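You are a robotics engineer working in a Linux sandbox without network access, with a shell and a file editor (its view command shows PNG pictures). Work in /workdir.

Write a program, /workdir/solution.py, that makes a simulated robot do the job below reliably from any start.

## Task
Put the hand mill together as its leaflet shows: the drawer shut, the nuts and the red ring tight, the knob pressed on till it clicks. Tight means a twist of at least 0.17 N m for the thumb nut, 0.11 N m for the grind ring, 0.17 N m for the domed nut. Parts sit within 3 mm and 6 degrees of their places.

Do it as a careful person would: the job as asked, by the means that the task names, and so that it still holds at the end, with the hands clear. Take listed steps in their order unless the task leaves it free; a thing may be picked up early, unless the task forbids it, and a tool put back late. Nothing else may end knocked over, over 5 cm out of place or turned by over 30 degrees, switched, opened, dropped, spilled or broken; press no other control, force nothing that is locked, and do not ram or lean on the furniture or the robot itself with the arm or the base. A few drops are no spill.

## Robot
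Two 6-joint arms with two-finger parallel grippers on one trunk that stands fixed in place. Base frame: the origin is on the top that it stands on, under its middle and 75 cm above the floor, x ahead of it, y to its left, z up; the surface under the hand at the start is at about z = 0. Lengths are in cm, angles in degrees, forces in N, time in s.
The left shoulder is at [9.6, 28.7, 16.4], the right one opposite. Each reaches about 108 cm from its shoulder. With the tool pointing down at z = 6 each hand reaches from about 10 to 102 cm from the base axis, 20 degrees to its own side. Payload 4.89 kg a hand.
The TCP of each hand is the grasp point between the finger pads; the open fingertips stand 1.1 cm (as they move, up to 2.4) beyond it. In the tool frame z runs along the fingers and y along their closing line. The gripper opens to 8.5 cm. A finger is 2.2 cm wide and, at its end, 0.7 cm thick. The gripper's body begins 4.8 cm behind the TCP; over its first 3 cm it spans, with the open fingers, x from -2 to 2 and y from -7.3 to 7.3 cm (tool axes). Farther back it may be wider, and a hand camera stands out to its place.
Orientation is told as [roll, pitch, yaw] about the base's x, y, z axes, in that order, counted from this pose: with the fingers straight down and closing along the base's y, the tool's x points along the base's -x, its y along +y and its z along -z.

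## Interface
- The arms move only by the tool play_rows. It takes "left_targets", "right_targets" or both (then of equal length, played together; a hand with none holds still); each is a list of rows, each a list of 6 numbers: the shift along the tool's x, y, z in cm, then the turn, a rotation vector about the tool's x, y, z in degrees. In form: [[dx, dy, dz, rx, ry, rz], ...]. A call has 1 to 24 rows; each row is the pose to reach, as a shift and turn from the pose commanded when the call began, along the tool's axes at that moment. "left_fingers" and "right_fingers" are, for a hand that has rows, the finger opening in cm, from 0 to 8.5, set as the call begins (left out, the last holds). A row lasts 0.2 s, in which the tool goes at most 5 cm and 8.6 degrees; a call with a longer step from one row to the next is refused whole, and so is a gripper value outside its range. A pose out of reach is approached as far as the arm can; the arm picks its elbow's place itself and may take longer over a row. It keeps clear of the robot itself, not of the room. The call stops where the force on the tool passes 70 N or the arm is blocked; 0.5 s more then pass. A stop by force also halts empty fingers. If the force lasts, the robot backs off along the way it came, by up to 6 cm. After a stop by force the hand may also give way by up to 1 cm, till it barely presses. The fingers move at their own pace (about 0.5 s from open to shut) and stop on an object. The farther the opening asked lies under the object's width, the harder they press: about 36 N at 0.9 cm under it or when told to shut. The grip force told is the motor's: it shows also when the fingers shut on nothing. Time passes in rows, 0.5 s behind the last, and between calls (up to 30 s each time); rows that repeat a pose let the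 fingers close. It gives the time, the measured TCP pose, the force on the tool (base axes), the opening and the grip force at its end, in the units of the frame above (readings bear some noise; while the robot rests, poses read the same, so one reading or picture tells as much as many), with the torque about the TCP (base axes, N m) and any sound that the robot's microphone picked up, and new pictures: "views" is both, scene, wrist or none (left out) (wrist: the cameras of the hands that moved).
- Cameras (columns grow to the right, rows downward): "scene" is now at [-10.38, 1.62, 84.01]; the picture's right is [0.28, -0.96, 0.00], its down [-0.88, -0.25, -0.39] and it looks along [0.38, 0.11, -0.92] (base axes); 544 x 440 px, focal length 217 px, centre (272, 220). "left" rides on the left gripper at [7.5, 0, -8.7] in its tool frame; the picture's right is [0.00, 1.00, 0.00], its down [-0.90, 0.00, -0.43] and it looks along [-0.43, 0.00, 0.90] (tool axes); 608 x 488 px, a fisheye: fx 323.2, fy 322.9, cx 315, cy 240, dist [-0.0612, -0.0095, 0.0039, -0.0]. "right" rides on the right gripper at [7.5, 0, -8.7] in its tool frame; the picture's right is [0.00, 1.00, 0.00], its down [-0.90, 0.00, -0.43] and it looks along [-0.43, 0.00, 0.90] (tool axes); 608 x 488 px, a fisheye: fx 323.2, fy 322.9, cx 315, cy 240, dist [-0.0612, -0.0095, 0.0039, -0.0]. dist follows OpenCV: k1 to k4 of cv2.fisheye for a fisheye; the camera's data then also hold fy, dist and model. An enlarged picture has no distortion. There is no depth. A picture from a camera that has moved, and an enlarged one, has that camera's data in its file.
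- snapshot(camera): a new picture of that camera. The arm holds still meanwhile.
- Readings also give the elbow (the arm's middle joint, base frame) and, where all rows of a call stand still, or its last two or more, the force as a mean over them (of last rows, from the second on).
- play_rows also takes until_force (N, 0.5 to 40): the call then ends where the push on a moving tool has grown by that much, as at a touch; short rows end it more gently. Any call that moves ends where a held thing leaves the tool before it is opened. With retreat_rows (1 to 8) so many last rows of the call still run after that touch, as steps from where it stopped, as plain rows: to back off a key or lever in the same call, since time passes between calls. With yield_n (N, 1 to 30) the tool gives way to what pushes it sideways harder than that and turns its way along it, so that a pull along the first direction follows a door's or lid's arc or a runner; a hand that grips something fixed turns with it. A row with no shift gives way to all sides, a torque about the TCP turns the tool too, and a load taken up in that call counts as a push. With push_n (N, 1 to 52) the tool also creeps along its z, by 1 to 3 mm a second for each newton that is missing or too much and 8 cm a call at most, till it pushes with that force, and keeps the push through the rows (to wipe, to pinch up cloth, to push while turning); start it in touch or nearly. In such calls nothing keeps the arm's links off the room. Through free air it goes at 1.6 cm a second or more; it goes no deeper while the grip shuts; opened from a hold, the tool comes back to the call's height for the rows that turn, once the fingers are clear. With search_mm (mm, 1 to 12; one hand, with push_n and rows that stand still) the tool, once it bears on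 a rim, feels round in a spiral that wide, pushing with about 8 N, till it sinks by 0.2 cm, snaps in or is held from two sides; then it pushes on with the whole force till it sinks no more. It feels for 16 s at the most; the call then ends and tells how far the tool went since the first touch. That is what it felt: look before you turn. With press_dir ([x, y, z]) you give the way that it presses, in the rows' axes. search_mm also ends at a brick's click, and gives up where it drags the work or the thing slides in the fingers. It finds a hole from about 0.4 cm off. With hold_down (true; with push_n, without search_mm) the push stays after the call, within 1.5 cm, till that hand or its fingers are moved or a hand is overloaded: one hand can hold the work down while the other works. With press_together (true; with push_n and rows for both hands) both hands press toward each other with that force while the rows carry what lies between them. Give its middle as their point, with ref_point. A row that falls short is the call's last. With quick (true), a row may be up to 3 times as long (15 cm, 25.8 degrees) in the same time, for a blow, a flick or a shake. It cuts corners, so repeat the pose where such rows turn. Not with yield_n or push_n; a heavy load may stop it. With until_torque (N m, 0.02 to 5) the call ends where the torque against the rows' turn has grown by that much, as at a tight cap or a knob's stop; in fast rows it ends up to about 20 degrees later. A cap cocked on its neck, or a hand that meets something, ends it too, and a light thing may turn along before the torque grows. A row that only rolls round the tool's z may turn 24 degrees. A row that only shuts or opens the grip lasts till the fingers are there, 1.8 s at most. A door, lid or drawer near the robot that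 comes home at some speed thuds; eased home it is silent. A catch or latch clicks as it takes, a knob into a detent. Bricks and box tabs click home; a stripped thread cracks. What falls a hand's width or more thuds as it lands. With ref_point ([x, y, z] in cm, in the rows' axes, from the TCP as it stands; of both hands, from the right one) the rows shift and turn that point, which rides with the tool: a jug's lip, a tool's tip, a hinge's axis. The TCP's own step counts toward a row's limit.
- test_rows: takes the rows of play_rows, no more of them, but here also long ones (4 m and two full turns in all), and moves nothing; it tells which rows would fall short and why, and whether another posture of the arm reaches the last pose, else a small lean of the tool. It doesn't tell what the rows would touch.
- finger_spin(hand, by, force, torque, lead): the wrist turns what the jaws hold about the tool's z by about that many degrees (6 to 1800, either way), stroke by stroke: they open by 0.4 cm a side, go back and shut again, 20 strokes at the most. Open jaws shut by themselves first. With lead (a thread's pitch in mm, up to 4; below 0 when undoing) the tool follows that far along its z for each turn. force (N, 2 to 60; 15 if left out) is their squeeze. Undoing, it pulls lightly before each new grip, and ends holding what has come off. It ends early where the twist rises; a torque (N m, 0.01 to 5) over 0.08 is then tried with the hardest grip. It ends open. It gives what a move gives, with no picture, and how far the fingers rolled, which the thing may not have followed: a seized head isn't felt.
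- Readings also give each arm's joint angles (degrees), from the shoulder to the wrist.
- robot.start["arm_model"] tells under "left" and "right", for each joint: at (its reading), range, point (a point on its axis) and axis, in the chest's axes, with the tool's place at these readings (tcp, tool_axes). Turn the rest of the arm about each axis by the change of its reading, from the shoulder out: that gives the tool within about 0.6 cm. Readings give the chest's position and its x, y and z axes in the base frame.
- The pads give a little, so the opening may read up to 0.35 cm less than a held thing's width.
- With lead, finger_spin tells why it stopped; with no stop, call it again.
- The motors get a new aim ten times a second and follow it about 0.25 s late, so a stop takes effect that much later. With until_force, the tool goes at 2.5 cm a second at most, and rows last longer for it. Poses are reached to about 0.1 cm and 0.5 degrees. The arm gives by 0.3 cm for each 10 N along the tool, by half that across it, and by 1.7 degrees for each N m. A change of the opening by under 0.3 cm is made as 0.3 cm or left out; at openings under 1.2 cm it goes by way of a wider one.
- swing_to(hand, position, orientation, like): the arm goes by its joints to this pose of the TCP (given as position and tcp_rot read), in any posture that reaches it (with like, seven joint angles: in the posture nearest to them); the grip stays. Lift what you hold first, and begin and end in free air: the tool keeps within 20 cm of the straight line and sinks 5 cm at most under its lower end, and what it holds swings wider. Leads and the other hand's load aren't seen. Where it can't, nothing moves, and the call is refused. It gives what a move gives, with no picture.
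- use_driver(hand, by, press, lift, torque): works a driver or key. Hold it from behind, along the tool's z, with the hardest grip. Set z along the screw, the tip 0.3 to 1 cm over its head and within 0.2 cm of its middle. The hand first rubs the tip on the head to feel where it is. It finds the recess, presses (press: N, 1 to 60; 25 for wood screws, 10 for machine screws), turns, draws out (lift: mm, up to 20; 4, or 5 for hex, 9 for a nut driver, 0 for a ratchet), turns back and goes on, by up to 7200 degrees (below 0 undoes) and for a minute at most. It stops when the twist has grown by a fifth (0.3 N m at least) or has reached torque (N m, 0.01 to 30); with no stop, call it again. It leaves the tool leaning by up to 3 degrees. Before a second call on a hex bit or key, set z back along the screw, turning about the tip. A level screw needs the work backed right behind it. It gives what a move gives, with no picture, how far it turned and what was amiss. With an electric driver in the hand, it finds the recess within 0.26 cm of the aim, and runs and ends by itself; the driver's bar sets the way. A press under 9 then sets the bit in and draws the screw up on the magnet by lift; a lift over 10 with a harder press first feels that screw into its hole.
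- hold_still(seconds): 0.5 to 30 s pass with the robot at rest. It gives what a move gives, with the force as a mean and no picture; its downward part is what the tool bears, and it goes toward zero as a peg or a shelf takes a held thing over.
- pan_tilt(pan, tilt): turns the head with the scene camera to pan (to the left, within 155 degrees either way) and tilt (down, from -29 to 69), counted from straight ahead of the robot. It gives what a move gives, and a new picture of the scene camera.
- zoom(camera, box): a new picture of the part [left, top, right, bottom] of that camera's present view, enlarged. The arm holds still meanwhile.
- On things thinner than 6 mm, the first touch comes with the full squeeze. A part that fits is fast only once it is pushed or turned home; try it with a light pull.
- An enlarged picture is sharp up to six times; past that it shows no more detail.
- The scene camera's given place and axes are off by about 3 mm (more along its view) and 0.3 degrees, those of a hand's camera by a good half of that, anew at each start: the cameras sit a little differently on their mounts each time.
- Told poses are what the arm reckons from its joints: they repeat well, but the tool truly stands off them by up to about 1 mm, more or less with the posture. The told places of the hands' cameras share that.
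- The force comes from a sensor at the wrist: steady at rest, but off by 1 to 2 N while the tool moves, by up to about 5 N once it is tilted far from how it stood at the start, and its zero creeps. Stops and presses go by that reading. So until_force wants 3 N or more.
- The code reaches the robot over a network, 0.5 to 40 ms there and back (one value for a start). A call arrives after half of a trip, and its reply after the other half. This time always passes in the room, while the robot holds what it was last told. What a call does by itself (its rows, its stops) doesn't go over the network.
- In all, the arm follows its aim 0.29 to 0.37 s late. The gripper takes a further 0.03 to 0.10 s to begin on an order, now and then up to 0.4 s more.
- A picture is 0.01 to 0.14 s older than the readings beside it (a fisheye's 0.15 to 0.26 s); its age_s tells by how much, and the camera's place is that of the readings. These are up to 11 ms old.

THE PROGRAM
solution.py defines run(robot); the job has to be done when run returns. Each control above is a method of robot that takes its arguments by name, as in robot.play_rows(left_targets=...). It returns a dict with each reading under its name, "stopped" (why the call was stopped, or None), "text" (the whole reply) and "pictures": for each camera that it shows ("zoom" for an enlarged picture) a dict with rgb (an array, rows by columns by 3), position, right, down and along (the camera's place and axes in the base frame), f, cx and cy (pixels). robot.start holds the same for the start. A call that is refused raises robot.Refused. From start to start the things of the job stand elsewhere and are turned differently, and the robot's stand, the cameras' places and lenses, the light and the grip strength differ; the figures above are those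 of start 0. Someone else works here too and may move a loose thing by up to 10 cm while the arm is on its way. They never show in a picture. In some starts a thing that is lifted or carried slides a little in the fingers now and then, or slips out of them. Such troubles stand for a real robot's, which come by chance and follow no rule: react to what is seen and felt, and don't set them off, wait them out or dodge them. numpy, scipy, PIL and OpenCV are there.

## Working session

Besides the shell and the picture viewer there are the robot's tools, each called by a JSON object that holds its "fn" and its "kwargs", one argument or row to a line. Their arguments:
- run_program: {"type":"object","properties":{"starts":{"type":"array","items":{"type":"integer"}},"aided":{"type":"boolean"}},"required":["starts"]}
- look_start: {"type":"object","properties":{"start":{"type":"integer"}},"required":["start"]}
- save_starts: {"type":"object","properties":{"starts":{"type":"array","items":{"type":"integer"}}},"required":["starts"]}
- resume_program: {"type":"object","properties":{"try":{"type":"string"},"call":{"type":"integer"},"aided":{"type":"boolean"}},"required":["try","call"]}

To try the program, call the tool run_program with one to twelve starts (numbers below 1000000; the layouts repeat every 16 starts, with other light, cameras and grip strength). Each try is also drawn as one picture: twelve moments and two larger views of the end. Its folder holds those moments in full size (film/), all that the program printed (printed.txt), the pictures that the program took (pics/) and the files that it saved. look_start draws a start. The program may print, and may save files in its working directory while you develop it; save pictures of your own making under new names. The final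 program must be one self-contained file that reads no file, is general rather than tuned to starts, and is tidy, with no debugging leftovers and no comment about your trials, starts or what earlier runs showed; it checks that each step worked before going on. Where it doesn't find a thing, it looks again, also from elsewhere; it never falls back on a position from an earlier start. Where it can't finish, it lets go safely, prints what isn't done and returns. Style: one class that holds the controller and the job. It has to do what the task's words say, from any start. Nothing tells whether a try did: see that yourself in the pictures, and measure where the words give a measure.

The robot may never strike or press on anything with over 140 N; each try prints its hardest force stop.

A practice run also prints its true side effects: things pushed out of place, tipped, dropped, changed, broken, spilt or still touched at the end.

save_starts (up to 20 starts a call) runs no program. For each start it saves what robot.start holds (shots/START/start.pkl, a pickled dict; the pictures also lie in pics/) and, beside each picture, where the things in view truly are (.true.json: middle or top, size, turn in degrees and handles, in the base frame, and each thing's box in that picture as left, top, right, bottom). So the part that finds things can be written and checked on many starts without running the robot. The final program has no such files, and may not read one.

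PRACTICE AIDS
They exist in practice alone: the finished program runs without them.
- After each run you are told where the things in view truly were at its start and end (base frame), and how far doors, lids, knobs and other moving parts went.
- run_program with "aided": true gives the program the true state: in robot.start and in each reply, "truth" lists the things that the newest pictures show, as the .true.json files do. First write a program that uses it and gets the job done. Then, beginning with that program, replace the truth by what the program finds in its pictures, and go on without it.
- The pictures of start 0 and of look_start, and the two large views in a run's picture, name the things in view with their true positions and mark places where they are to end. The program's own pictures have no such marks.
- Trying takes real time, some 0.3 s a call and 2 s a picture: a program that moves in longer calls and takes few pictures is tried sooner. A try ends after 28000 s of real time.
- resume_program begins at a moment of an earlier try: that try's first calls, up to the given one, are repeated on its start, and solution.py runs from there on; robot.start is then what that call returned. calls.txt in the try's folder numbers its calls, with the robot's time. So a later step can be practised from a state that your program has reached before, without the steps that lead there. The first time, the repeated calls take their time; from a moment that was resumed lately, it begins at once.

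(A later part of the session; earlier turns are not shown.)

```bash
cd /workdir; cat src/00_head.py src/03_arm.py
```

```text
"""Assembles the hand mill: drawer, spindle, burrs, hopper, bridge, nuts, ring, spring, collar, crank, knob.

Every thing is modelled as a few convex solids. The same solids are matched to the edges in the
pictures, tell what hides what, and keep the arms clear. Lengths are in cm, angles in degrees.
"""
import functools
import itertools
from types import SimpleNamespace as Record

import cv2
import numpy as np
from scipy.spatial import ConvexHull, cKDTree
from scipy.spatial.transform import Rotation

X, Y, Z = np.eye(3)
HANDS = ("left", "right")
inverse = np.linalg.inv


# ------------------------------------------------------------------ poses and cameras
def unit(v):
    v = np.asarray(v, float)
    return v / (np.linalg.norm(v, axis=-1, keepdims=True) + 1e-12)


def dot(a, b):
    return (a * b).sum(-1)


def frame(place=(0, 0, 0), turn=(0, 0, 0)):
    """A 4 x 4 pose from a place and a rotation vector or matrix."""
    pose = np.eye(4)
    pose[:3, 3] = place
    pose[:3, :3] = turn if np.ndim(turn) == 2 else Rotation.from_rotvec(turn, degrees=True).as_matrix()
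    return pose


def carry(pose, points):
    return np.asarray(points, float) @ pose[:3, :3].T + pose[:3, 3]


def shifted(pose, by):
    return frame(by) @ pose


def turned(pose, turn, about):
    return frame(about, turn) @ frame(-np.asarray(about, float)) @ pose


def turn_of(pose):
    return Rotation.from_matrix(pose[:3, :3]).as_rotvec(degrees=True)


def between(start, end, share):
    step = inverse(start) @ end
    return start @ frame(share * step[:3, 3], share * turn_of(step))


def gap(one, two):
    """How far two poses are apart, in cm and in degrees."""
    step = inverse(one) @ two
    return np.linalg.norm(step[:3, 3]), np.linalg.norm(turn_of(step))


def line(start, end, step=4.0, turn=7.0):
    count = int(np.divide(gap(start, end), (step, turn)).max()) + 1
    return np.array([between(start, end, (k + 1) / count) for k in range(count)])


def yaw_of(pose):
    return np.degrees(np.arctan2(pose[1, 0], pose[0, 0]))


def flat(pose, height=0.0):
    """The pose set level at this height."""
    return frame((*pose[:2, 3], height), yaw_of(pose) * Z)


def angle(a, b):
    return np.degrees(np.arccos(np.clip(dot(unit(a), unit(b)), -1, 1)))


def wrap(degrees, period=360):
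    return (degrees + period / 2) % period - period / 2


def heading(degrees):
    a = np.radians(degrees)
    return np.stack([np.cos(a), np.sin(a), np.zeros_like(a)], -1)


def hand_pose(place, yaw, lean=0.0):
    """The tool pointing down, its camera behind it as seen along yaw, leant about the closing line."""
    return frame(place, yaw * Z) @ frame(turn=(180 + lean) * Y)


def project(view, points):
    q = (points - view.pose[:3, 3]) @ view.pose[:3, :3]
    if view.dist is None:
        gain = 1 / np.maximum(q[..., 2], 1e-3)
    else:
        r = np.hypot(q[..., 0], q[..., 1]) + 1e-9
        t = np.arctan2(r, q[..., 2])
        gain = t * np.polyval([*view.dist[::-1], 1], np.minimum(t, 1.3) ** 2) / r
    return view.centre + view.f * q[..., :2] * gain[..., None]


def sight(view, pixels):
    """Unit rays through these pixels."""
    xy = (np.asarray(pixels, float) - view.centre) / view.f
    r = np.linalg.norm(xy, axis=-1, keepdims=True) + 1e-9
    t = np.arctan(r)
    for _ in range(0 if view.dist is None else 8):
        t = r / np.polyval([*view.dist[::-1], 1], np.minimum(t, 1.3) ** 2)
    return np.concatenate([xy / r * np.sin(t), np.cos(t)], -1) @ view.pose[:3, :3].T


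def at_height(view, pixels, z):
    rays, eye = sight(view, pixels), view.pose[:3, 3]
    return eye + rays * ((z - eye[2]) / np.minimum(rays[..., 2:], -1e-3))


def sample(image, pixels):
    pixels = np.asarray(pixels - 0.5, np.float32)
    return cv2.remap(image, pixels[..., 0], pixels[..., 1], cv2.INTER_LINEAR, borderMode=cv2.BORDER_REPLICATE)


def ramp(value, low, high):
    return np.clip((value - low) / (high - low), 0, 1)


# ------------------------------------------------------------------ solids
def solid(paint, corners, edges, skin, cloud, pose=np.eye(4)):
    """Edge rows: point, step along the edge, normals of both faces, sharp. Skin rows: point, normal, area.
    The cloud covers the surface densely."""
    def posed(rows):
        rows = np.array(rows, float)
        vectors = rows[:, :-1].reshape(len(rows), -1, 3) @ pose[:3, :3].T
        vectors[:, 0] += pose[:3, 3]
        return np.column_stack([vectors.reshape(len(rows), -1), rows[:, -1]])
    corners = carry(pose, corners)
    planes = np.unique(ConvexHull(corners).equations.round(6), axis=0)
    return Record(paint=paint, corners=corners, planes=planes, edges=posed(edges), skin=posed(skin),
                  cloud=carry(pose, cloud))


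def spread(low, high, step):
    count = max(1, int(abs(high - low) / step + 0.7))
    return low + (np.arange(count) + 0.5) / count * (high - low), (high - low) / count


def lathe(paint, profile, bores=(0, 0), at=(0, 0, 0), turn=(0, 0, 0)):
    """A convex turned solid. profile: (z, radius) upward; bores: the hole's radius below and above."""
    count = 48
    out, mid = heading(np.arange(count) * 360 / count), heading((np.arange(count) + 0.5) * 360 / count)
    along = np.cross(Z, out) * 2 * np.pi / count
    slopes = [-Z[[0, 2]]] + [unit([b[0] - a[0], a[1] - b[1]]) for a, b in itertools.pairwise(profile)] + [Z[[0, 2]]]
    edges, skin = [], []

    def rows(*columns):
        return list(np.column_stack([np.broadcast_to(c, (count, np.shape(c)[-1])) for c in columns]))
    for (z, r), (a, b) in zip(profile, itertools.pairwise(slopes)):
        edges += rows(out * r + z * Z, along * r, out * a[0] + a[1] * Z, out * b[0] + b[1] * Z, [a @ b < 0.85])
    for ((z0, r0), (z1, r1)), n in zip(itertools.pairwise(profile), slopes[1:]):
        parts, step = spread(0, 1, 0.2 / np.hypot(z1 - z0, r1 - r0))
        for s in parts:
            r, z = r0 + s * (r1 - r0), z0 + s * (z1 - z0)
            rise = (out * (r1 - r0) + (z1 - z0) * Z) * step
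            edges += rows(out * r + z * Z, rise, mid * n[0] + n[1] * Z, np.roll(mid, 1, 0) * n[0] + n[1] * Z, [0])
            skin += rows(out * r + z * Z, out * n[0] + n[1] * Z, [np.linalg.norm(rise[0]) * r * np.pi / 6])[::4]
    for (z, r), bore, n in zip((profile[0], profile[-1]), bores, (-Z, Z)):
        if bore:
            edges += rows(out * bore + z * Z, along * bore, n, n, [1])
        radii, step = spread(bore, r, 0.35)
        for radius in radii:
            skin += rows(out * radius + z * Z, n, [step * radius * np.pi / 6])[::4]
    corners = np.vstack([out[::3] * r + z * Z for z, r in profile])
    return solid(paint, corners, edges, skin, [row[:3] for row in edges + skin], frame(at, turn))


def block(paint, xs, ys, zs, holes=()):
    """A box; holes: (x, y, radius) of bores along z."""
    spans, axes = np.array([xs, ys, zs], float), np.eye(3)
    step = max(0.2, np.ptp(spans, axis=1).max() / 30)
    edges, skin = [], []
    for i, j, k in ((0, 1, 2), (1, 2, 0), (2, 0, 1)):
        places, length = spread(*spans[i], step)
        for a, b in itertools.product((0, 1), repeat=2):
            start = spans[j, a] * axes[j] + spans[k, b] * axes[k]
            edges += [[*(start + s * axes[i]), *(length * axes[i]), *((2 * a - 1) * axes[j]),
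                       *((2 * b - 1) * axes[k]), 1] for s in places]
        (us, du), (vs, dv) = spread(*spans[j], 2.5 * step), spread(*spans[k], 2.5 * step)
        for a, u, v in itertools.product((0, 1), us, vs):
            point = spans[i, a] * axes[i] + u * axes[j] + v * axes[k]
            if all(np.hypot(point[0] - x, point[1] - y) > r for x, y, r in holes):
                skin.append([*point, *((2 * a - 1) * axes[i]), du * dv])
    for (x, y, r), z, out in itertools.product(holes, (0, 1), heading(np.arange(0, 360, 10))):
        edges.append([*(r * out + [x, y, zs[z]]), *(np.cross(Z, out) * r * np.pi / 18), *np.tile((2 * z - 1) * Z, 2), 1])
    grid = np.stack(np.meshgrid(*(np.linspace(a, b, int((b - a) / min(step, 0.3)) + 2) for a, b in spans)), -1)
    cloud = grid[((grid == spans[:, 0]) | (grid == spans[:, 1])).any(-1)]
    for x, y, r in holes:
        cloud = cloud[np.hypot(cloud[:, 0] - x, cloud[:, 1] - y) > r]
    return solid(paint, list(itertools.product(*spans)), edges, skin, cloud)


def shape(*solids):
    corners = np.vstack([s.corners for s in solids])
    middle = (corners.min(0) + corners.max(0)) / 2
    return Record(solids=solids, corners=corners, middle=middle, size=np.linalg.norm(corners - middle, axis=1).max(),
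                  planes=np.vstack([s.planes for s in solids]), edges=np.vstack([s.edges for s in solids]),
                  firsts=np.cumsum([0] + [len(s.planes) for s in solids[:-1]]),
                  skin=np.vstack([s.skin for s in solids]), cloud=np.vstack([s.cloud for s in solids]),
                  paints=np.concatenate([[s.paint] * len(s.skin) for s in solids]))


def distance(form, pose, points):
    """How far the points are outside the shape, at least; below 0 inside it."""
    local = (points - pose[:3, 3]) @ pose[:3, :3]
    return np.maximum.reduceat(local @ form.planes[:, :3].T + form.planes[:, 3], form.firsts, axis=-1).min(-1)


def hidden(form, pose, points, eye, margin=-0.015):
    """Which of the points the shape, grown by the margin, hides from the eye."""
    normals, offsets = form.planes[:, :3] @ pose[:3, :3].T, form.planes[:, 3] - margin
    near = (points - pose[:3, 3]) @ normals.T + offsets
    far = (eye - pose[:3, 3]) @ normals.T + offsets
    crossing = near / (near - far + 1e-12)
    enter = np.where(near > 0, np.where(far < 0, crossing, 2), 0)
    leave = np.where((near <= 0) & (far > 0), crossing, 1)
    return (np.maximum.reduceat(enter, form.firsts, axis=1) < np.minimum.reduceat(leave, form.firsts, axis=1)).any(1)


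# ------------------------------------------------------------------ the arms, as balls
# The figures are those of the right arm; the left one is its mirror image.
SHOULDER = np.array([6.0, -42.0, 16.4])
UPPER_ARM, FOREARM, WRIST_SIDE, WRIST_OUT, HAND_LENGTH = 42.5, 39.2, 13.4, 10.0, 24.2
JOINT_RANGE = np.array([[-60, -80, 12, -60, 18, -170], [150, 100, 158, 265, 162, 170]])
SHOULDER_BALLS, UPPER_BALLS = 14, 22
MIRROR = {"left": np.array([1, -1, 1, 1]), "right": np.ones(4)}
HAND_CAMERA = frame((7.535, 0, -8.705), -25.5 * Y) @ frame(turn=90 * Z)


def joints_for(hand, poses):
    """The joint angles for these tool poses, elbow up; not a number where there are none."""
    poses = np.asarray(poses) * np.outer(MIRROR[hand], MIRROR[hand])
    x, z = poses[..., :3, 0], poses[..., :3, 2]
    wrist = poses[..., :3, 3] - HAND_LENGTH * z - SHOULDER
    with np.errstate(invalid="ignore"):
        pan = np.arctan2(wrist[..., 1], wrist[..., 0]) - np.arcsin(WRIST_SIDE / np.hypot(wrist[..., 0], wrist[..., 1]))
        ahead, side = heading(np.degrees(pan)), heading(np.degrees(pan) + 90)
        out = unit(np.cross(z, side))
        end = wrist - WRIST_OUT * out
        far, high = dot(end, ahead), end[..., 2]
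        elbow = np.arccos((far ** 2 + high ** 2 - UPPER_ARM ** 2 - FOREARM ** 2) / (2 * UPPER_ARM * FOREARM))
        lift = np.arctan2(far, high) - np.arctan2(FOREARM * np.sin(elbow), UPPER_ARM + FOREARM * np.cos(elbow))
        bend = (lift + elbow + np.arctan2(out[..., 2], dot(out, ahead)) + 1.3) % (2 * np.pi) - 1.3
        roll = np.arctan2(dot(np.cross(x, out), z), -dot(x, out))
        joints = np.degrees(np.stack([pan, lift, elbow, bend, np.arccos(dot(z, side)), roll], -1))
    inside = ((joints > JOINT_RANGE[0]) & (joints < JOINT_RANGE[1])).all(-1, keepdims=True)
    return np.where(inside, joints, np.nan)


def arm_at(hand, joints):
    """The tool poses at these joint angles, and the arm's balls (x, y, z, radius)."""
    pan, lift, elbow, bend, nod, roll = np.radians(np.moveaxis(joints, -1, 0))[..., None]
    ahead, side = heading(joints[..., 0]), heading(joints[..., 0] + 90)
    upper, lower, out = (np.sin(a) * ahead + np.cos(a) * Z for a in (lift, lift + elbow, lift + elbow - bend + np.pi / 2))
    z = np.sin(nod) * np.cross(side, out) + np.cos(nod) * side
    x = -np.cos(roll) * out - np.sin(roll) * np.cross(z, out)
    knee = SHOULDER + UPPER_ARM * upper
    end = knee + FOREARM * lower
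    wrist = end + WRIST_SIDE * side + WRIST_OUT * out
    poses = np.zeros((*z.shape[:-1], 4, 4))
    poses[..., :3, :], poses[..., 3, 3] = np.stack([x, np.cross(z, x), z, wrist + HAND_LENGTH * z], -1), 1
    limbs = ((SHOULDER + 0 * side, side, 0, 16.5, 6.2), (SHOULDER + 13.8 * side, upper, 3, UPPER_ARM, 5.6),
             (knee, side, 0, 16.5, 6.4), (knee + 0.7 * side, lower, 3, FOREARM, 4.6), (end, side, -2, 13, 4.4),
             (wrist, out, -12.5, 0, 4.4), (wrist, z, -2.5, 9, 4.2))
    balls = [np.concatenate([start + s * way, np.full_like(pan, radius)], -1) for start, way, low, high, radius in limbs
             for s in np.linspace(low, high, int((high - low) / 3) + 2)]
    return poses * np.outer(MIRROR[hand], MIRROR[hand]), np.stack(balls, -2) * MIRROR[hand]


def looking_at(target, far, yaw, lean):
    """The tool's pose that has the target so far off in the middle of its camera's view."""
    return hand_pose(target, yaw, lean) @ frame(-carry(HAND_CAMERA, far * unit([0, -0.08, 1])))


def fingertip(opening):
    """How far the fingertips stand beyond the TCP at this opening."""
    return np.sqrt(5.714 ** 2 - (opening / 2 - 0.49) ** 2) - 3.2045


def row_of_balls(start, end, radius, xs=(0,)):
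    count = int(np.linalg.norm(np.subtract(end, start)) / radius) + 2
    return [[x, y, z, radius] for x in xs for y, z in np.linspace(start, end, count)]


@functools.cache
def gripper_balls(opening):
    pad, tip = opening / 2, fingertip(opening)
    knuckle = np.interp(opening, (0, 4, 8.5), (5.7, 6.3, 6.45)), np.interp(opening, (0, 4, 8.5), (-6.8, -7.9, -9.3))
    half = np.array(
        row_of_balls((pad + 0.35, tip - 0.35), (pad + 0.35, tip - 3.7), 0.35, (-0.75, -0.25, 0.25, 0.75))
        + row_of_balls((pad + 0.8, tip - 1.3), (pad + 0.8, tip - 4.3), 0.65, (-0.3, 0.3))
        + row_of_balls((pad + 0.8, tip - 4.3), (pad + 2.65, tip - 5.2), 0.7, (-0.7, 0.7))
        + row_of_balls((pad + 2.65, tip - 5.2), knuckle, 0.7, (-0.7, 0.7))
        + row_of_balls((pad + 0.8, tip - 4.5), (1.3, -8), 0.7, (-1.3, 0, 1.3))
        + row_of_balls(knuckle, (3, -8.5), 0.8)
        + row_of_balls((0.6, -6), (2.6, -9), 1.2, (-0.9, 0.9)))
    body = (row_of_balls((0, -11.3), (0, -14), 3.9) + row_of_balls((-0.7, -8.7), (0.7, -8.7), 1.4, (-4.1,))
            + row_of_balls((0, -10.6), (0, -11), 1.9, (-3.8, 4.3, 6.1)) + row_of_balls((0, -9.7), (0, -10.6), 1.9, (8.1,)))
    return np.vstack([half, half * [1, -1, 1, 1], body])


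def placed(poses, balls):
    centres = np.einsum("...ij,nj->...ni", poses[..., :3, :3], balls[:, :3]) + poses[..., None, :3, 3]
    return np.concatenate([centres, np.broadcast_to(balls[:, 3:], (*centres.shape[:-1], 1))], -1)


def apart(balls, others):
    """The least gap between two sets of balls, for each posture."""
    steps = balls[..., :, None, :3] - others[..., None, :, :3]
    return (np.sqrt(dot(steps, steps)) - balls[..., :, None, 3] - others[..., None, :, 3]).min((-1, -2))


def covers(balls, points, eye, margin):
    """For each point and ball: whether the ball, grown by the margin, lies between the point and the eye."""
    rays, centres = points - eye, balls[:, :3] - eye
    lengths = np.linalg.norm(rays, axis=1, keepdims=True)
    along = rays @ centres.T / lengths
    nearest = np.clip(along, 0, lengths)
    return dot(centres, centres) - nearest * (2 * along - nearest) < (balls[:, 3] + margin) ** 2


def behind(balls, points, eye, margin):
    return covers(balls, points, eye, margin).any(1)


def strain(joints):
    """How awkward these postures are."""
    return (((joints - JOINT_RANGE.mean(0)) / np.ptp(JOINT_RANGE, axis=0) * 2) ** 4).sum(-1) * 0.6


OTHER = {"left": "right", "right": "left"}
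BASES = np.array([[6, y, z, r] for y in (-42, 42) for z, r in ((2, 7.7), (8, 6.2), (14, 6.2), (19, 6.2))])
MAST = np.array([[x, 0, z, 4.6 if z < 18 else 3.6] for x, z in np.linspace((1, 1), (-13, 81), 21)])
```

```bash
cd /workdir; cat src/05_things.py; cat dev/e5.py
```

```text
# ------------------------------------------------------------------ the things
# Each part's origin is the middle of its underside. The case opens toward its -y, its posts stand on its x axis.
POST, FLOOR, DECK, POST_TOP, POST_TIP, BUSHING, CRANK_ARM, BOARD_TOP = 5.3, 0.98, 7.2, 11.9, 13.72, 6.4, 7.5, 1.4
SHAPES = {
    "case": shape(
        block("walnut", (-6.4, 6.4), (-6.4, 6.4), (0, FLOOR)),
        block("walnut", (-5.4, -4.63), (-5.4, 5.4), (FLOOR, 6.2)),
        block("walnut", (4.63, 5.4), (-5.4, 5.4), (FLOOR, 6.2)),
        block("walnut", (-4.63, 4.63), (4.63, 5.4), (FLOOR, 6.2)),
        block("walnut", (-4.63, 4.63), (-5.4, -4.63), (4.9, 6.2)),
        block("walnut", (-6.4, 6.4), (-6.4, 6.4), (6.2, DECK), [(0, 0, 2.24)]),
        *(lathe("brass", [(DECK, 0.6), (POST_TOP, 0.6)], at=(x, 0, 0)) for x in (-POST, POST)),
        *(lathe("steel", [(POST_TOP, 0.29), (13.6, 0.29), (POST_TIP, 0.2)], at=(x, 0, 0)) for x in (-POST, POST))),
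    "drawer": shape(
        block("beech", (-4.13, 4.13), (-4.27, 4.5), (0, 0.42)),
        block("beech", (-4.51, -4.13), (-4.27, 4.85), (0, 3.42)),
        block("beech", (4.13, 4.51), (-4.27, 4.85), (0, 3.42)),
        block("beech", (-4.13, 4.13), (4.5, 4.85), (0, 3.42)),
        block("beech", (-4.51, 4.51), (-4.85, -4.27), (0, 3.78)),
        lathe("brass", [(4.85, 0.24), (5.9, 0.24)], at=(0, 0, 2.02), turn=90 * X),
        lathe("brass", [(5.9, 0.79), (6.65, 0.79)], at=(0, 0, 2.02), turn=90 * X)),
    "spindle": shape(
        lathe("steel", [(0, 0.42), (0.1, 0.5), (1.0, 0.5)]),
        lathe("steel", [(1.0, 0.8), (1.2, 0.8)]),
        lathe("steel", [(1.2, 0.5), (10.9, 0.5)]),
        block("steel", (-0.35, 0.35), (-0.35, 0.35), (10.9, 11.6)),
        lathe("steel", [(11.6, 0.29), (12.65, 0.29), (12.8, 0.2)])),
    "cone": shape(lathe("ivory", [(0, 1.37), (0.86, 1.29), (1.8, 0.86)], (0.62, 0.53))),
    "burr": shape(lathe("slate", [(0, 2.08), (1.8, 2.08)], (1.585, 1.69))),
    "hopper": shape(
        lathe("copper", [(0, 2.45), (1.0, 2.45)], (2.15, 0)),
        lathe("copper", [(1.0, 2.4), (3.2, 3.88), (4.2, 3.88)], (0, 3.7))),
    "bridge": shape(
        block("black", (-6.3, 6.3), (-1.2, 1.2), (0, 0.79), [(-POST, 0, 0.355), (POST, 0, 0.355), (0, 0, 0.53)]),
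        lathe("steel", [(0.79, 0.825), (1.8, 0.825)], (0, 0.53))),
    "nut": shape(
        lathe("brass", [(0, 0.7), (0.42, 0.7)], (0.39, 0)),
        lathe("brass", [(0.42, 1.06), (1.4, 1.06)], (0, 0.33))),
    "ring": shape(lathe("red", [(0, 1.675), (1.4, 1.675)], (1.01, 0.55))),
    "spring": shape(lathe("steel", [(0, 0.74), (1.2, 0.74)], (0.6, 0.6))),
    "collar": shape(lathe("white", [(0, 1.1), (0.82, 1.1)], (0.55, 0.55))),
    "crank": shape(
        lathe("black", [(0, 1.0), (0.78, 1.0)]),
        block("black", (0.8, 7.0), (-0.58, 0.58), (0, 0.78)),
        lathe("black", [(0, 0.8), (0.78, 0.8)], at=(CRANK_ARM, 0, 0)),
        lathe("steel", [(0.78, 0.3), (2.1, 0.3), (2.2, 0.22)], at=(CRANK_ARM, 0, 0)),
        block("black", (-0.374, 0.374), (-0.374, 0.374), (0, 0.78))),
    "dome": shape(
        lathe("steel", [(0, 0.7), (0.47, 0.7)], (0.39, 0)),
        lathe("steel", [(0.47, 1.17), (1.32, 1.17), (1.55, 0.75), (1.7, 0.25)])),
    "knob": shape(lathe("walnut", [(0, 0.9), (1.5, 1.32), (2.45, 1.36), (2.8, 0.9), (3.0, 0.3)], (0.38, 0))),
    "board": shape(block("beech", (-10.75, 10.75), (-8.5, 8.5), (0, BOARD_TOP))),
}
# Where the fingers hold a round part: the height, and the width there.
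BANDS = {"spindle": (9.3, 1.0), "cone": (0.45, 2.75), "burr": (0.9, 4.2), "hopper": (3.7, 7.8), "nut": (0.9, 2.2),
         "ring": (0.7, 3.4), "spring": (0.6, 1.5), "collar": (0.42, 2.2), "dome": (0.9, 2.35), "knob": (2.0, 2.75)}


def new_thing(name, kind, pose):
    """grip: its pose in the tool's axes while it is held; fitted: whether it sits on the mill."""
    return Record(name=name, kind=kind, form=SHAPES[kind], pose=pose, grip=None, fitted=False)


def likenesses(kind):
    """The turns that leave a part as it was."""
    turns = [frame(turn=yaw * Z) for yaw in range(0, 360, 15 if kind in BANDS else 180 if kind == "bridge" else 360)]
    return np.array(turns)


@functools.cache
def grips_of(kind):
    """The ways to hold a part, the surest first: the point between the pads, the tool's pose, the width."""
    if kind in BANDS:
        height, width = BANDS[kind]
        spots = [((0, 0, z), 0, width, 0) for z in ((height, 6.5) if kind == "spindle" else [height])]
    elif kind == "case":
        spots = [((x, 0, 10.2), yaw, 1.18, 0.3 * (yaw % 180 != 90)) for x in (-POST, POST) for yaw in range(0, 360, 45)]
    elif kind == "drawer":
        spots = [((x, -2.8, 2.8), yaw, 0.38, 0) for x in (-4.32, 4.32) for yaw in (90, 270)]
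    else:
        xs, width = ((0, 2.9, -2.9), 2.4) if kind == "bridge" else ((2.6, 4.0, 5.2), 1.16)
        spots = [((x, 0, 0.4), yaw, width, 0.1 * abs(x - xs[0])) for x in xs for yaw in (0, 180)]
    grips = []
    for (point, yaw, width, cost), lean, depth, aside in itertools.product(
            spots, range(-180, 180, 15), (1.3, 0.9, 0.65, 0.45, 0.2, 0.05), (0, -0.55, 0.55)):
        if lean % 180 or not aside:
            grips.append(Record(point=np.array(point), width=width, lean=lean, cost=cost + 1.3 - depth + 0.5 * abs(aside),
                                pose=hand_pose(point, yaw, lean) @ frame((-aside, 0, depth - fingertip(width)))))
    return grips


def which(robot):
    T = [t for t in robot.start["truth"] if t["name"] == "mill spindle" or t["name"] == "grind ring"]
    for s in range(16):
        if np.abs(np.array(pickle.load(open(f"/workdir/shots/{s}/start.pkl", "rb"))["left_position"]) - robot.start["left_position"]).max() < 1.0 and np.abs(np.array(pickle.load(open(f"/workdir/shots/{s}/start.pkl", "rb"))["right_position"]) - robot.start["right_position"]).max() < 1.0: return s
    for s in range(16):
        U = json.load(open(f"/workdir/runs/00{3 if s < 8 else 4}_start{s}/truth.json"))
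        if T and all(any(u["name"] == t["name"] and np.abs(np.subtract(u["centre"], t["centre"])).max() < .25 for u in U) for t in T): return s
def survey_data(b, s):
    out = {"start": list(b.lens.values())}; b.lens = {k: Record(**vars(v)) for k, v in b.lens.items()}
    for h in HANDS: b.park(h)
    b.lens["scene"] = b.view_of("scene", b.call("pan_tilt", pan=15, tilt=66)["pictures"]["scene"]); out["wide"] = [b.lens["scene"]] + [b.picture(h) for h in HANDS]
    foot = 44.6 if s == 11 else 54.6; by = b.things["board"].pose[1, 3]
    tiles = [np.array([(foot + x + i, by + y + j, 1) for i in np.linspace(-14.5, 14.5, 6) for j in np.linspace(-16, 16, 6)]) for x, y in ((-37.5, -9), (-8.5, -9), (-8.5, 22.5), (-8.5, 54), (-37.5, 54), (-37.5, 22.5))]
    out["scene"] = [b.picture("scene", t) for t in tiles]; out["hand"] = []
    for t in tiles:
        out["hand"].append(b.look(t, 36, others=out["scene"][:1])); b.say(out["hand"][-1].camera, show(out["hand"][-1].tool))
    return out
def run(robot):
    b = Dev(robot); s = which(robot); b.seed(s); b.T = {}
    call = b.call
    def noting(control, **a):
        r = call(control, **a)
        for t in r.get("truth", []): b.T[t["name"], tuple(np.round(t["centre"]))] = t
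        return r
    b.call = noting
    out = survey_data(b, s); out["truth"] = list(b.T.values()); out["layout"] = s
    pickle.dump(out, open("survey.pkl", "wb")); print("\n" * 3000, "layout", s)
```

```bash
cd /workdir; cat src/10_robot.py src/20_fit.py
```

```text
class MillBuilder:
    """The controller of both arms, and the job."""

    def __init__(self, robot):
        self.robot, self.now = robot, robot.start
        self.aim = {hand: self.tool(hand) for hand in HANDS}
        self.load = dict.fromkeys(HANDS)
        self.mount = {camera: np.eye(4) for camera in (*HANDS, "scene")}
        self.lens = {camera: self.view_of(camera, shot) for camera, shot in robot.start["pictures"].items()}
        self.rest = {hand: min(self.joints(hand)[0], 0) for hand in HANDS}
        self.things = {}
        self.walls = np.zeros((0, 3))
        self.heard = ""

    # ---------------------------------------------------------------- readings and plain moves
    def call(self, control, **arguments):
        reply = getattr(self.robot, control)(**arguments)
        self.heard += "".join(row for row in reply["text"].splitlines() if row.startswith("heard"))
        if "left_position" in reply:
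            self.now = reply
        return reply

    def tool(self, hand):
        turn = Rotation.from_euler("xyz", self.now[hand + "_tcp_rot"], degrees=True).as_matrix()
        return frame(self.now[hand + "_position"], turn * [-1, 1, -1])

    def joints(self, hand):
        return np.delete(self.now[hand + "_joint angles"], 2)

    def opening(self, hand):
        return float(np.clip(self.now[hand + "_opening"], 0, 8.5))

    def force(self, hand):
        return np.array(self.now[hand + "_ft_force"])

    def play(self, hand, poses, fingers=None, **options):
        """Takes the tool through the poses. Returns why it stopped early, or None."""
        if fingers is not None:
            options[hand + "_fingers"] = float(np.clip(fingers, 0, 8.5))
        for first in range(0, len(poses), 24):
            steps = inverse(self.aim[hand]) @ np.array(poses[first:first + 24])
            rows = [[*map(float, step[:3, 3]), *map(float, turn_of(step))] for step in steps]
            stopped = self.call("play_rows", **{hand + "_targets": rows}, **options)["stopped"]
            goal, there = self.aim[hand] @ steps[-1], self.tool(hand)
            arrived = not stopped and "push_n" not in options and np.less(gap(goal, there), (0.5, 2)).all()
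            self.aim[hand] = between(there, goal, 0.7) if arrived else there
            if stopped:
                return stopped
        return None

    def glide(self, hand, goal, step=4.0, **options):
        return self.play(hand, [*line(self.aim[hand], goal, step), goal], **options)

    def nudge(self, hand, by, step=4.0, **options):
        return self.glide(hand, shifted(self.aim[hand], by), step, **options)

    def set_fingers(self, hand, opening):
        self.play(hand, [self.aim[hand]] * 3, opening)

    # ---------------------------------------------------------------- keeping clear
    def body(self, hand):
        """The balls of an arm as it stands."""
        gripper = placed(self.tool(hand), gripper_balls(round(self.opening(hand), 1)))
        return np.vstack([gripper, arm_at(hand, self.joints(hand))[1]])

    def obstacles(self, without=()):
        clouds = [carry(thing.pose, thing.form.cloud) for name, thing in self.things.items()
                  if name not in without and thing.grip is None]
        return cKDTree(np.vstack([self.walls, *clouds]), balanced_tree=False, compact_nodes=False)

    def room(self, hand, joints, opening, obstacles, load=None, other=None):
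        """How much room the hand, its arm and its load have at these joint angles, 2.5 cm at the most."""
        room, valid = np.full(len(joints), -9.0), np.isfinite(joints).all(-1)
        if not valid.any():
            return room
        poses, arm = arm_at(hand, joints[valid])
        gripper = gripper_balls(round(opening, 1))
        gripper = gripper + np.outer(0.05 * np.maximum(-gripper[:, 2] - 2, 0), [0, 0, 0, 1])
        if load is not None:
            gripper = np.vstack([gripper, np.pad(load[::len(load) // 60 + 1], ((0, 0), (0, 1)))])
        small, large = placed(poses, gripper[gripper[:, 3] < 1.3]), placed(poses, gripper[gripper[:, 3] >= 1.3])
        rooms = [np.full(len(poses), 2.5)]
        for balls in (small, large, arm + [0, 0, 0, 0.5]):
            near = obstacles.query(balls[..., :3], distance_upper_bound=balls[..., 3].max() + 2.5)[0]
            rooms.append((np.minimum(near, balls[..., 2]) - balls[..., 3]).min(1))
        hand_balls = np.concatenate([small[:, ::5], large[:, ::2]], 1)
        moving = np.concatenate([hand_balls, arm[:, SHOULDER_BALLS:]], 1)
        beside = BASES if other is None else np.vstack([BASES, other[other[:, 3] > 0.5][::2]])
        rooms += [apart(moving, MAST) + 1.0, apart(moving, beside) - 2.4, apart(hand_balls, arm[:, :UPPER_BALLS]) - 2.2]
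        room[valid] = np.min(rooms, 0)
        return room

    def carried(self, hand):
        """The points of what the hand holds, in the tool's axes."""
        thing = self.load[hand]
        return None if thing is None else carry(thing.grip, thing.form.cloud)

    def route(self, hand, goal, opening):
        """Joint angles that lead to the goal: straight up, across, straight down. None if no way is clear."""
        obstacles, other, load = self.obstacles(), self.body(OTHER[hand]), self.carried(hand)
        marks = np.array([[0, 0, 0, 0], [7, 0, -9, 0], [0, 6, -6, 0]])

        def room_on(way):
            return self.room(hand, way, opening, obstacles, load, other)

        def allowed(way, ends, growth):
            """The room to ask for on the way: what there is at its ends, and more with the distance from them."""
            places = placed(arm_at(hand, np.vstack([way, *(end[0] for end in ends)]))[0], marks)
            return np.min([room - 0.1 + growth * np.linalg.norm(places[:-2] - place, axis=-1).max(1)
                           for (_, room), place in zip(ends, places[-2:])], 0)
        shafts = []
        for pose in (self.aim[hand], goal):
            way = joints_for(hand, [shifted(pose, up * Z) for up in np.arange(0, 36, 1.5)])
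            room = room_on(way)
            shafts.append(list(itertools.takewhile(lambda stop: stop[1] > max(min(room[0], 0.15) - 0.12, -8), zip(way, room))))
        stops = [[k for k in (0, 2, 5, 9, 14, 20) if k < len(shaft)] for shaft in shafts]
        bends = np.vstack([np.zeros(6), np.outer((1, 2), (8, -14, 6, -8, 0, 0)),
                           np.random.default_rng(0).normal((-5, -10, -5, 0, 0, 0), (18, 12, 15, 15, 10, 25), (30, 6))])
        options = []
        for i, j, k in itertools.product(*stops, range(len(bends))):
            first, last = shafts[0][i][0], shafts[1][j][0]
            middle = (first + last) / 2 + bends[k]
            if np.less(JOINT_RANGE[0], middle).all() and np.less(middle, JOINT_RANGE[1]).all():
                options.append((2 * (i + j) + 2 * k + np.abs([first - middle, last - middle]).max(1).sum(), i, j, middle))
        best, lowest = None, np.inf
        for tried, (cost, i, j, middle) in enumerate(sorted(options, key=lambda option: option[0])):
            if cost >= lowest or (best is not None and tried > 60):
                break
            tops = shafts[0][i], shafts[1][j]
            way = np.vstack([np.linspace(a, b, int(np.abs(a - b).max() / 2.5) + 2)
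                             for a, b in itertools.pairwise([tops[0][0], middle, tops[1][0]])])
            least = np.minimum(allowed(way, tops, 0.15), 0.8)
            if (room_on(way[2::5]) > least[2::5]).all() and ((room := room_on(way)) > least).all():
                cost += 40 * max((np.minimum(allowed(way, (shafts[0][0], shafts[1][0]), 0.1), 2.5) - room).max(), 0)
                if cost < lowest:
                    rise, fall = ([joints for joints, _ in shaft[:k + 1]] for shaft, k in zip(shafts, (i, j)))
                    best, lowest = np.vstack([rise, way, fall[::-1]]), cost
        return best

    def travel(self, hand, goal, fingers=None):
        """Goes to the goal through free air."""
        opening = self.opening(hand) if fingers is None else max(fingers, self.opening(hand))
        way = self.route(hand, goal, opening)
        if way is None:
            raise RuntimeError(f"the {hand} hand has no clear way")
        poses, rows = arm_at(hand, way)[0], [self.aim[hand]]
        for pose, following in itertools.pairwise(poses):
            if np.greater(gap(rows[-1], following), (4.5, 7)).any():
                rows += list(line(rows[-1], pose, 4.5))
        rows += [*line(rows[-1], goal, 2.5), goal]
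        stopped = self.play(hand, rows[1:], fingers)
        if stopped or np.greater(gap(self.tool(hand), goal), (1, 4)).any():
            raise RuntimeError(f"the {hand} hand did not arrive: {stopped}")

    def parked(self, hand):
        """The tool's pose and the arm's balls when it is drawn back, high and to its own side."""
        pose, arm = arm_at(hand, np.array([self.rest[hand], -10, 84, 74, 90, self.rest[hand]]))
        return pose, np.vstack([placed(pose, gripper_balls(8.5)), arm])

    def is_parked(self, hand):
        return gap(self.tool(hand), self.parked(hand)[0])[0] < 3

    def park(self, hand):
        if not self.is_parked(hand):
            self.travel(hand, self.parked(hand)[0])

    # ---------------------------------------------------------------- pictures
    def view_of(self, camera, shot):
        axes = Rotation.from_matrix(np.column_stack([shot["right"], shot["down"], shot["along"]])).as_matrix()
        told = frame(shot["position"], axes)
        view = Record(camera=camera, rgb=shot["rgb"], told=told, pose=told @ self.mount[camera], dist=shot.get("dist"),
                      f=np.array([shot["f"], shot.get("fy", shot["f"])]), centre=np.array([shot["cx"], shot["cy"]]),
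                      grey=np.full(3, max(np.percentile(shot["rgb"][::4, ::4], 70), 40.0)), layers={},
                      tool=told @ inverse(HAND_CAMERA))
        balls = np.vstack([self.body("left"), self.body("right"), BASES, MAST[:4]])
        rays = balls[:, :3] - told[:3, 3]
        lengths, corners = np.linalg.norm(rays, axis=1), sight(view, np.multiply(shot["rgb"].shape[1::-1], [[0], [0.5], [1]]))
        spans = np.degrees(np.arcsin(np.minimum((balls[:, 3] + 0.3) / lengths, 1)))
        field = angle(corners, corners[1]).max() + 5
        view.balls = balls[(lengths > balls[:, 3] + 2.2) & (angle(rays, corners[1]) < field + spans)]
        view.held = {thing.name: (thing.form, self.tool(hand) @ thing.grip, 0.15)
                     for hand, thing in self.load.items() if thing}
        return view

    def picture(self, camera, points=None):
        """A new picture: the whole view, or enlarged round these points."""
        if points is None:
            return self.view_of(camera, self.call("snapshot", camera=camera)["pictures"][camera])
        lens = self.lens[camera]
        if camera in HANDS:
            lens.pose = self.tool(camera) @ HAND_CAMERA @ self.mount[camera]
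        pixels, size = project(lens, points), np.array(lens.rgb.shape[1::-1])
        half = np.clip(np.ptp(pixels, axis=0).max() * 0.55 + 12, 45, 210)
        middle = np.clip((pixels.min(0) + pixels.max(0)) / 2, half, size - half)
        box = [int(edge) for edge in (*(middle - half), *(middle + half))]
        return self.view_of(camera, self.call("zoom", camera=camera, box=box)["pictures"]["zoom"])

    def screens(self, *without):
        """The things that may hide others, as posed shapes."""
        return [(thing.form, thing.pose, -0.12) for name, thing in self.things.items()
                if name not in without and thing.grip is None]

    @staticmethod
    def layer(view, level):
        """The picture halved level times and smoothed, with the table's grey as its unit."""
        if level not in view.layers:
            image = view.rgb.astype(np.float32)
            for _ in range(level):
                image = cv2.resize(image, None, fx=0.5, fy=0.5, interpolation=cv2.INTER_AREA)
            view.layers[level] = cv2.GaussianBlur(image, (0, 0), 0.8) / view.grey.astype(np.float32)
        return view.layers[level]

    @staticmethod
    def unscreened(eye, points, balls, screens):
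        """Which points have none of these balls and posed shapes between them and the eye."""
        middle = points.mean(0)
        size = np.linalg.norm(points - middle, axis=1).max()
        seen = ~behind(balls[covers(balls, middle[None], eye, size + 0.1)[0]], points, eye, 0.1)
        for form, pose, margin in screens:
            if seen.any() and behind(np.append(carry(pose, form.middle), form.size)[None], middle[None], eye, size)[0]:
                seen[seen] = ~hidden(form, pose, points[seen], eye, margin)
        return seen

    def in_sight(self, view, points, screens):
        """Which points the picture shows."""
        eye, pixels = view.pose[:3, 3], project(view, points)
        seen = ((pixels > 2) & (pixels < np.array(view.rgb.shape[1::-1]) - 2)).all(-1)
        seen &= unit(points - eye) @ view.pose[:3, 2] > 0.6
        if seen.any():
            seen[seen] = self.unscreened(eye, points[seen], view.balls, screens)
        return seen

    # ---------------------------------------------------------------- fitting shapes to edges
    def outline(self, form, pose, view, screens=()):
        """Points of the shape's edges that the view shows, and the step along the edge at each."""
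        rows = form.edges
        toward = carry(inverse(pose), view.pose[:3, 3]) - rows[:, :3]
        one, two = dot(toward, rows[:, 6:9]) > 0, dot(toward, rows[:, 9:12]) > 0
        rows = rows[(one != two) | (one & (rows[:, 12] > 0))]
        points = carry(pose, rows[:, :3])
        own = [(form, pose, -0.015)] * (len(form.solids) > 1)
        seen = self.in_sight(view, points, [*own, *screens, *(held for held in view.held.values() if held[0] is not form)])
        return points[seen], rows[seen, 3:6] @ pose[:3, :3].T

    def edge_equations(self, form, pose, view, reach, screens, pivot):
        """For each edge point: how a shift and a turn of the shape move it across the edge in the picture,
        how far off the picture's edge lies (both in cm), how clear that edge is, and the length it stands for."""
        points, steps = self.outline(form, pose, view, screens)
        if len(points) < 4:
            return np.zeros((0, 6)), np.zeros(0), np.zeros(0), np.zeros(0)
        pixels = project(view, points)
        moves = np.stack([project(view, points + 0.01 * axis) - pixels for axis in (X, Y, Z)], -1) / 0.01
        along = np.einsum("nij,nj->ni", moves, steps)
        across = unit(along[:, ::-1] * [1, -1])
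        slopes = np.einsum("ni,nij->nj", across, moves)
        scale = np.linalg.norm(slopes, axis=1) + 1e-6
        level = int(np.clip(np.log2(reach * np.median(scale) / 4), 0, 3))
        span = max(reach * np.median(scale) / 2 ** level, 2.0)
        offsets = np.arange(-np.ceil(span) - 2, np.ceil(span) + 2.1, 0.5)
        lines = pixels[:, None] / 2 ** level + offsets[:, None] * across[:, None]
        side = 1.5 * across[:, None, ::-1] * [1, -1]
        values = sum(sample(self.layer(view, level), lines + k * side) for k in (-1, 0, 1)) / 3
        strength = np.linalg.norm(values[:, 3:] - values[:, :-3], axis=-1)
        before, here, after = strength[:, :-2], strength[:, 1:-1], strength[:, 2:]
        places = offsets[1:-4] + 0.75 + 0.25 * (after - before) / np.maximum(2 * here - before - after, 1e-6)
        contrast = here / (values[:, 2:-3].mean(-1) + 0.3)
        clear = (here >= before) * (here > after) * contrast ** 2 / (contrast ** 2 + 0.08 ** 2)
        best = np.arange(len(points)), (clear * np.sqrt(contrast) * np.exp(-np.minimum(places / span, 9) ** 2)).argmax(1)
        slopes /= scale[:, None]
        return (np.hstack([slopes, np.radians(np.cross(points - pivot, slopes))]),
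                np.clip(places[best], -99, 99) * 2 ** level / scale, clear[best], np.linalg.norm(along, axis=1) / scale)

    def fit(self, form, pose, views, give, reaches, screens=(), axes=np.eye(3), about=(0, 0, 0), mount_give=(0,) * 6):
        """Draws the pose to the edges in the views. give: how freely it may shift along the axes and turn about
        them, round its point about; mount_give: the same for the camera on its mount.
        Returns the pose and the share of its edges that are seen there."""
        basis, mount = np.kron(np.eye(2), axes) * give, np.diag(mount_give)
        total, share = np.zeros(12), 0.0
        for reach in reaches:
            parts, pivot = [], carry(pose, about)
            for view in views:
                slopes, *rest = self.edge_equations(form, pose, view, reach, screens, pivot)
                lever = np.radians(np.cross(pivot - view.pose[:3, 3], slopes[:, :3]))
                camera = -np.hstack([slopes[:, :3], slopes[:, 3:] + lever]) @ np.kron(np.eye(2), view.pose[:3, :3])
                parts.append([np.hstack([slopes @ basis, camera @ mount]), *rest])
            slopes, gaps, clear, lengths = (np.concatenate(p) for p in zip(*parts))
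            if len(gaps) < 8:
                return pose, 0.0
            step = np.zeros(12)
            for width in (1.0, 0.5, 0.3):
                near = 1 / (1 + ((gaps - slopes @ step) / (width * reach)) ** 2) ** 2
                weights = clear * near * np.sqrt(lengths) / (0.5 * reach) ** 2
                step = np.linalg.solve((slopes.T * weights) @ slopes + np.eye(12), slopes.T @ (weights * gaps) - total)
            share = (clear * lengths) @ (np.abs(gaps - slopes @ step) < 0.6 * reach) / lengths.sum()
            total += step
            move, slip = basis @ step[:6], mount @ step[6:]
            pose = shifted(turned(pose, move[3:], pivot), move[:3])
            for view in views:
                view.pose = view.pose @ frame(slip[:3], slip[3:])
        return pose, share

    # ---------------------------------------------------------------- close looks
    def vantage(self, points, near, without=(), others=(), hands=HANDS):
        """A hand and a pose from which its camera sees the points well, and not as the other views do."""
        target, obstacles = (points.min(0) + points.max(0)) / 2, self.obstacles()
        options, points = [], points[::len(points) // 40 + 1]
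        for hand in hands:
            poses, costs = [], []
            for yaw, lean, more in itertools.product(range(0, 360, 20), (0, -14, 14), (0, 5, 11, 19)):
                poses.append(looking_at(target, near + more, yaw, lean))
                way = target - carry(poses[-1], HAND_CAMERA[:3, 3])
                costs.append(more / 12 + abs(lean) / 40 + 0.3 * self.is_parked(hand) + max(target[1] * MIRROR[hand][1], 0) / 80
                             + sum(max(42 - angle(way, target - view.pose[:3, 3]), 0) / 10 for view in others))
            joints = joints_for(hand, poses)
            costs += np.abs(joints - self.joints(hand)).max(1) / 250 + strain(joints)
            options += [(cost, hand, pose, row) for cost, pose, row in zip(costs, poses, joints) if np.isfinite(cost)]
        best, lowest = None, np.inf
        for cost, hand, pose, joints in sorted(options, key=lambda option: option[0]):
            if cost >= lowest:
                break
            other = self.parked(OTHER[hand])[1]
            if self.room(hand, joints[None], 8.5, obstacles, None, other)[0] > 1.5:
                balls = np.vstack([arm_at(hand, joints)[1], other, BASES, MAST[:4]])
                cost += 5 * (1 - self.unscreened(carry(pose, HAND_CAMERA[:3, 3]), points, balls, self.screens(*without)).mean())
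                if cost < lowest:
                    best, lowest = (hand, pose), cost
        if best is None:
            raise RuntimeError("there is no place to look from")
        return best

    def look(self, points, near, without=(), others=(), hands=HANDS):
        """An enlarged picture of the points by one of the hands."""
        hand, pose = self.vantage(points, near, without, others, hands)
        self.park(OTHER[hand])
        self.travel(hand, pose, 8.5)
        return self.picture(hand, points)

    def calibrate(self, hand):
        """Finds how the hand's camera sits on its mount, from views all round the case."""
        case, views = self.things["case"], []
        self.park(OTHER[hand])
        for yaw, lean in ((-140, -18), (-70, 5), (0, -25), (70, 0), (140, -18)):
            for far, less, turn in itertools.product((24, 31), (1, 0.4, -0.3), (0, 20, -20)):
                pose = looking_at(carry(case.pose, DECK * Z), far, yaw + turn, lean * less)
                if self.room(hand, joints_for(hand, [pose]), 8.5, self.obstacles(), None, self.body(OTHER[hand]))[0] > 1.5:
                    self.travel(hand, pose, 8.5)
                    views.append(self.picture(hand, carry(case.pose, case.form.corners)))
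                    break
        give = (1, 1, 0.03, 0.05, 0.05, 3)
        pose, _ = self.fit(case.form, case.pose, views, give, (0.9, 0.6, 0.4), self.screens("case"))
        pose, share = self.fit(case.form, flat(pose), views, give, (0.4, 0.3, 0.2, 0.15, 0.1, 0.08, 0.06),
                               self.screens("case"), mount_give=(0.2, 0.2, 0.2, 0.25, 0.25, 0.25))
        self.trace("calibrated", case, views, pose, share)
        if len(views) < 3 or share < 0.35:
            raise RuntimeError(f"the {hand} camera could not be checked on the case")
        self.mount[hand] = inverse(views[0].told) @ views[0].pose
        self.move_case(pose)

    def move_case(self, pose):
        """Notes the case's pose, and with it those of the parts on it."""
        change = pose @ inverse(self.things["case"].pose)
        for thing in self.things.values():
            if thing.fitted or thing.name == "case":
                thing.pose = change @ thing.pose
```

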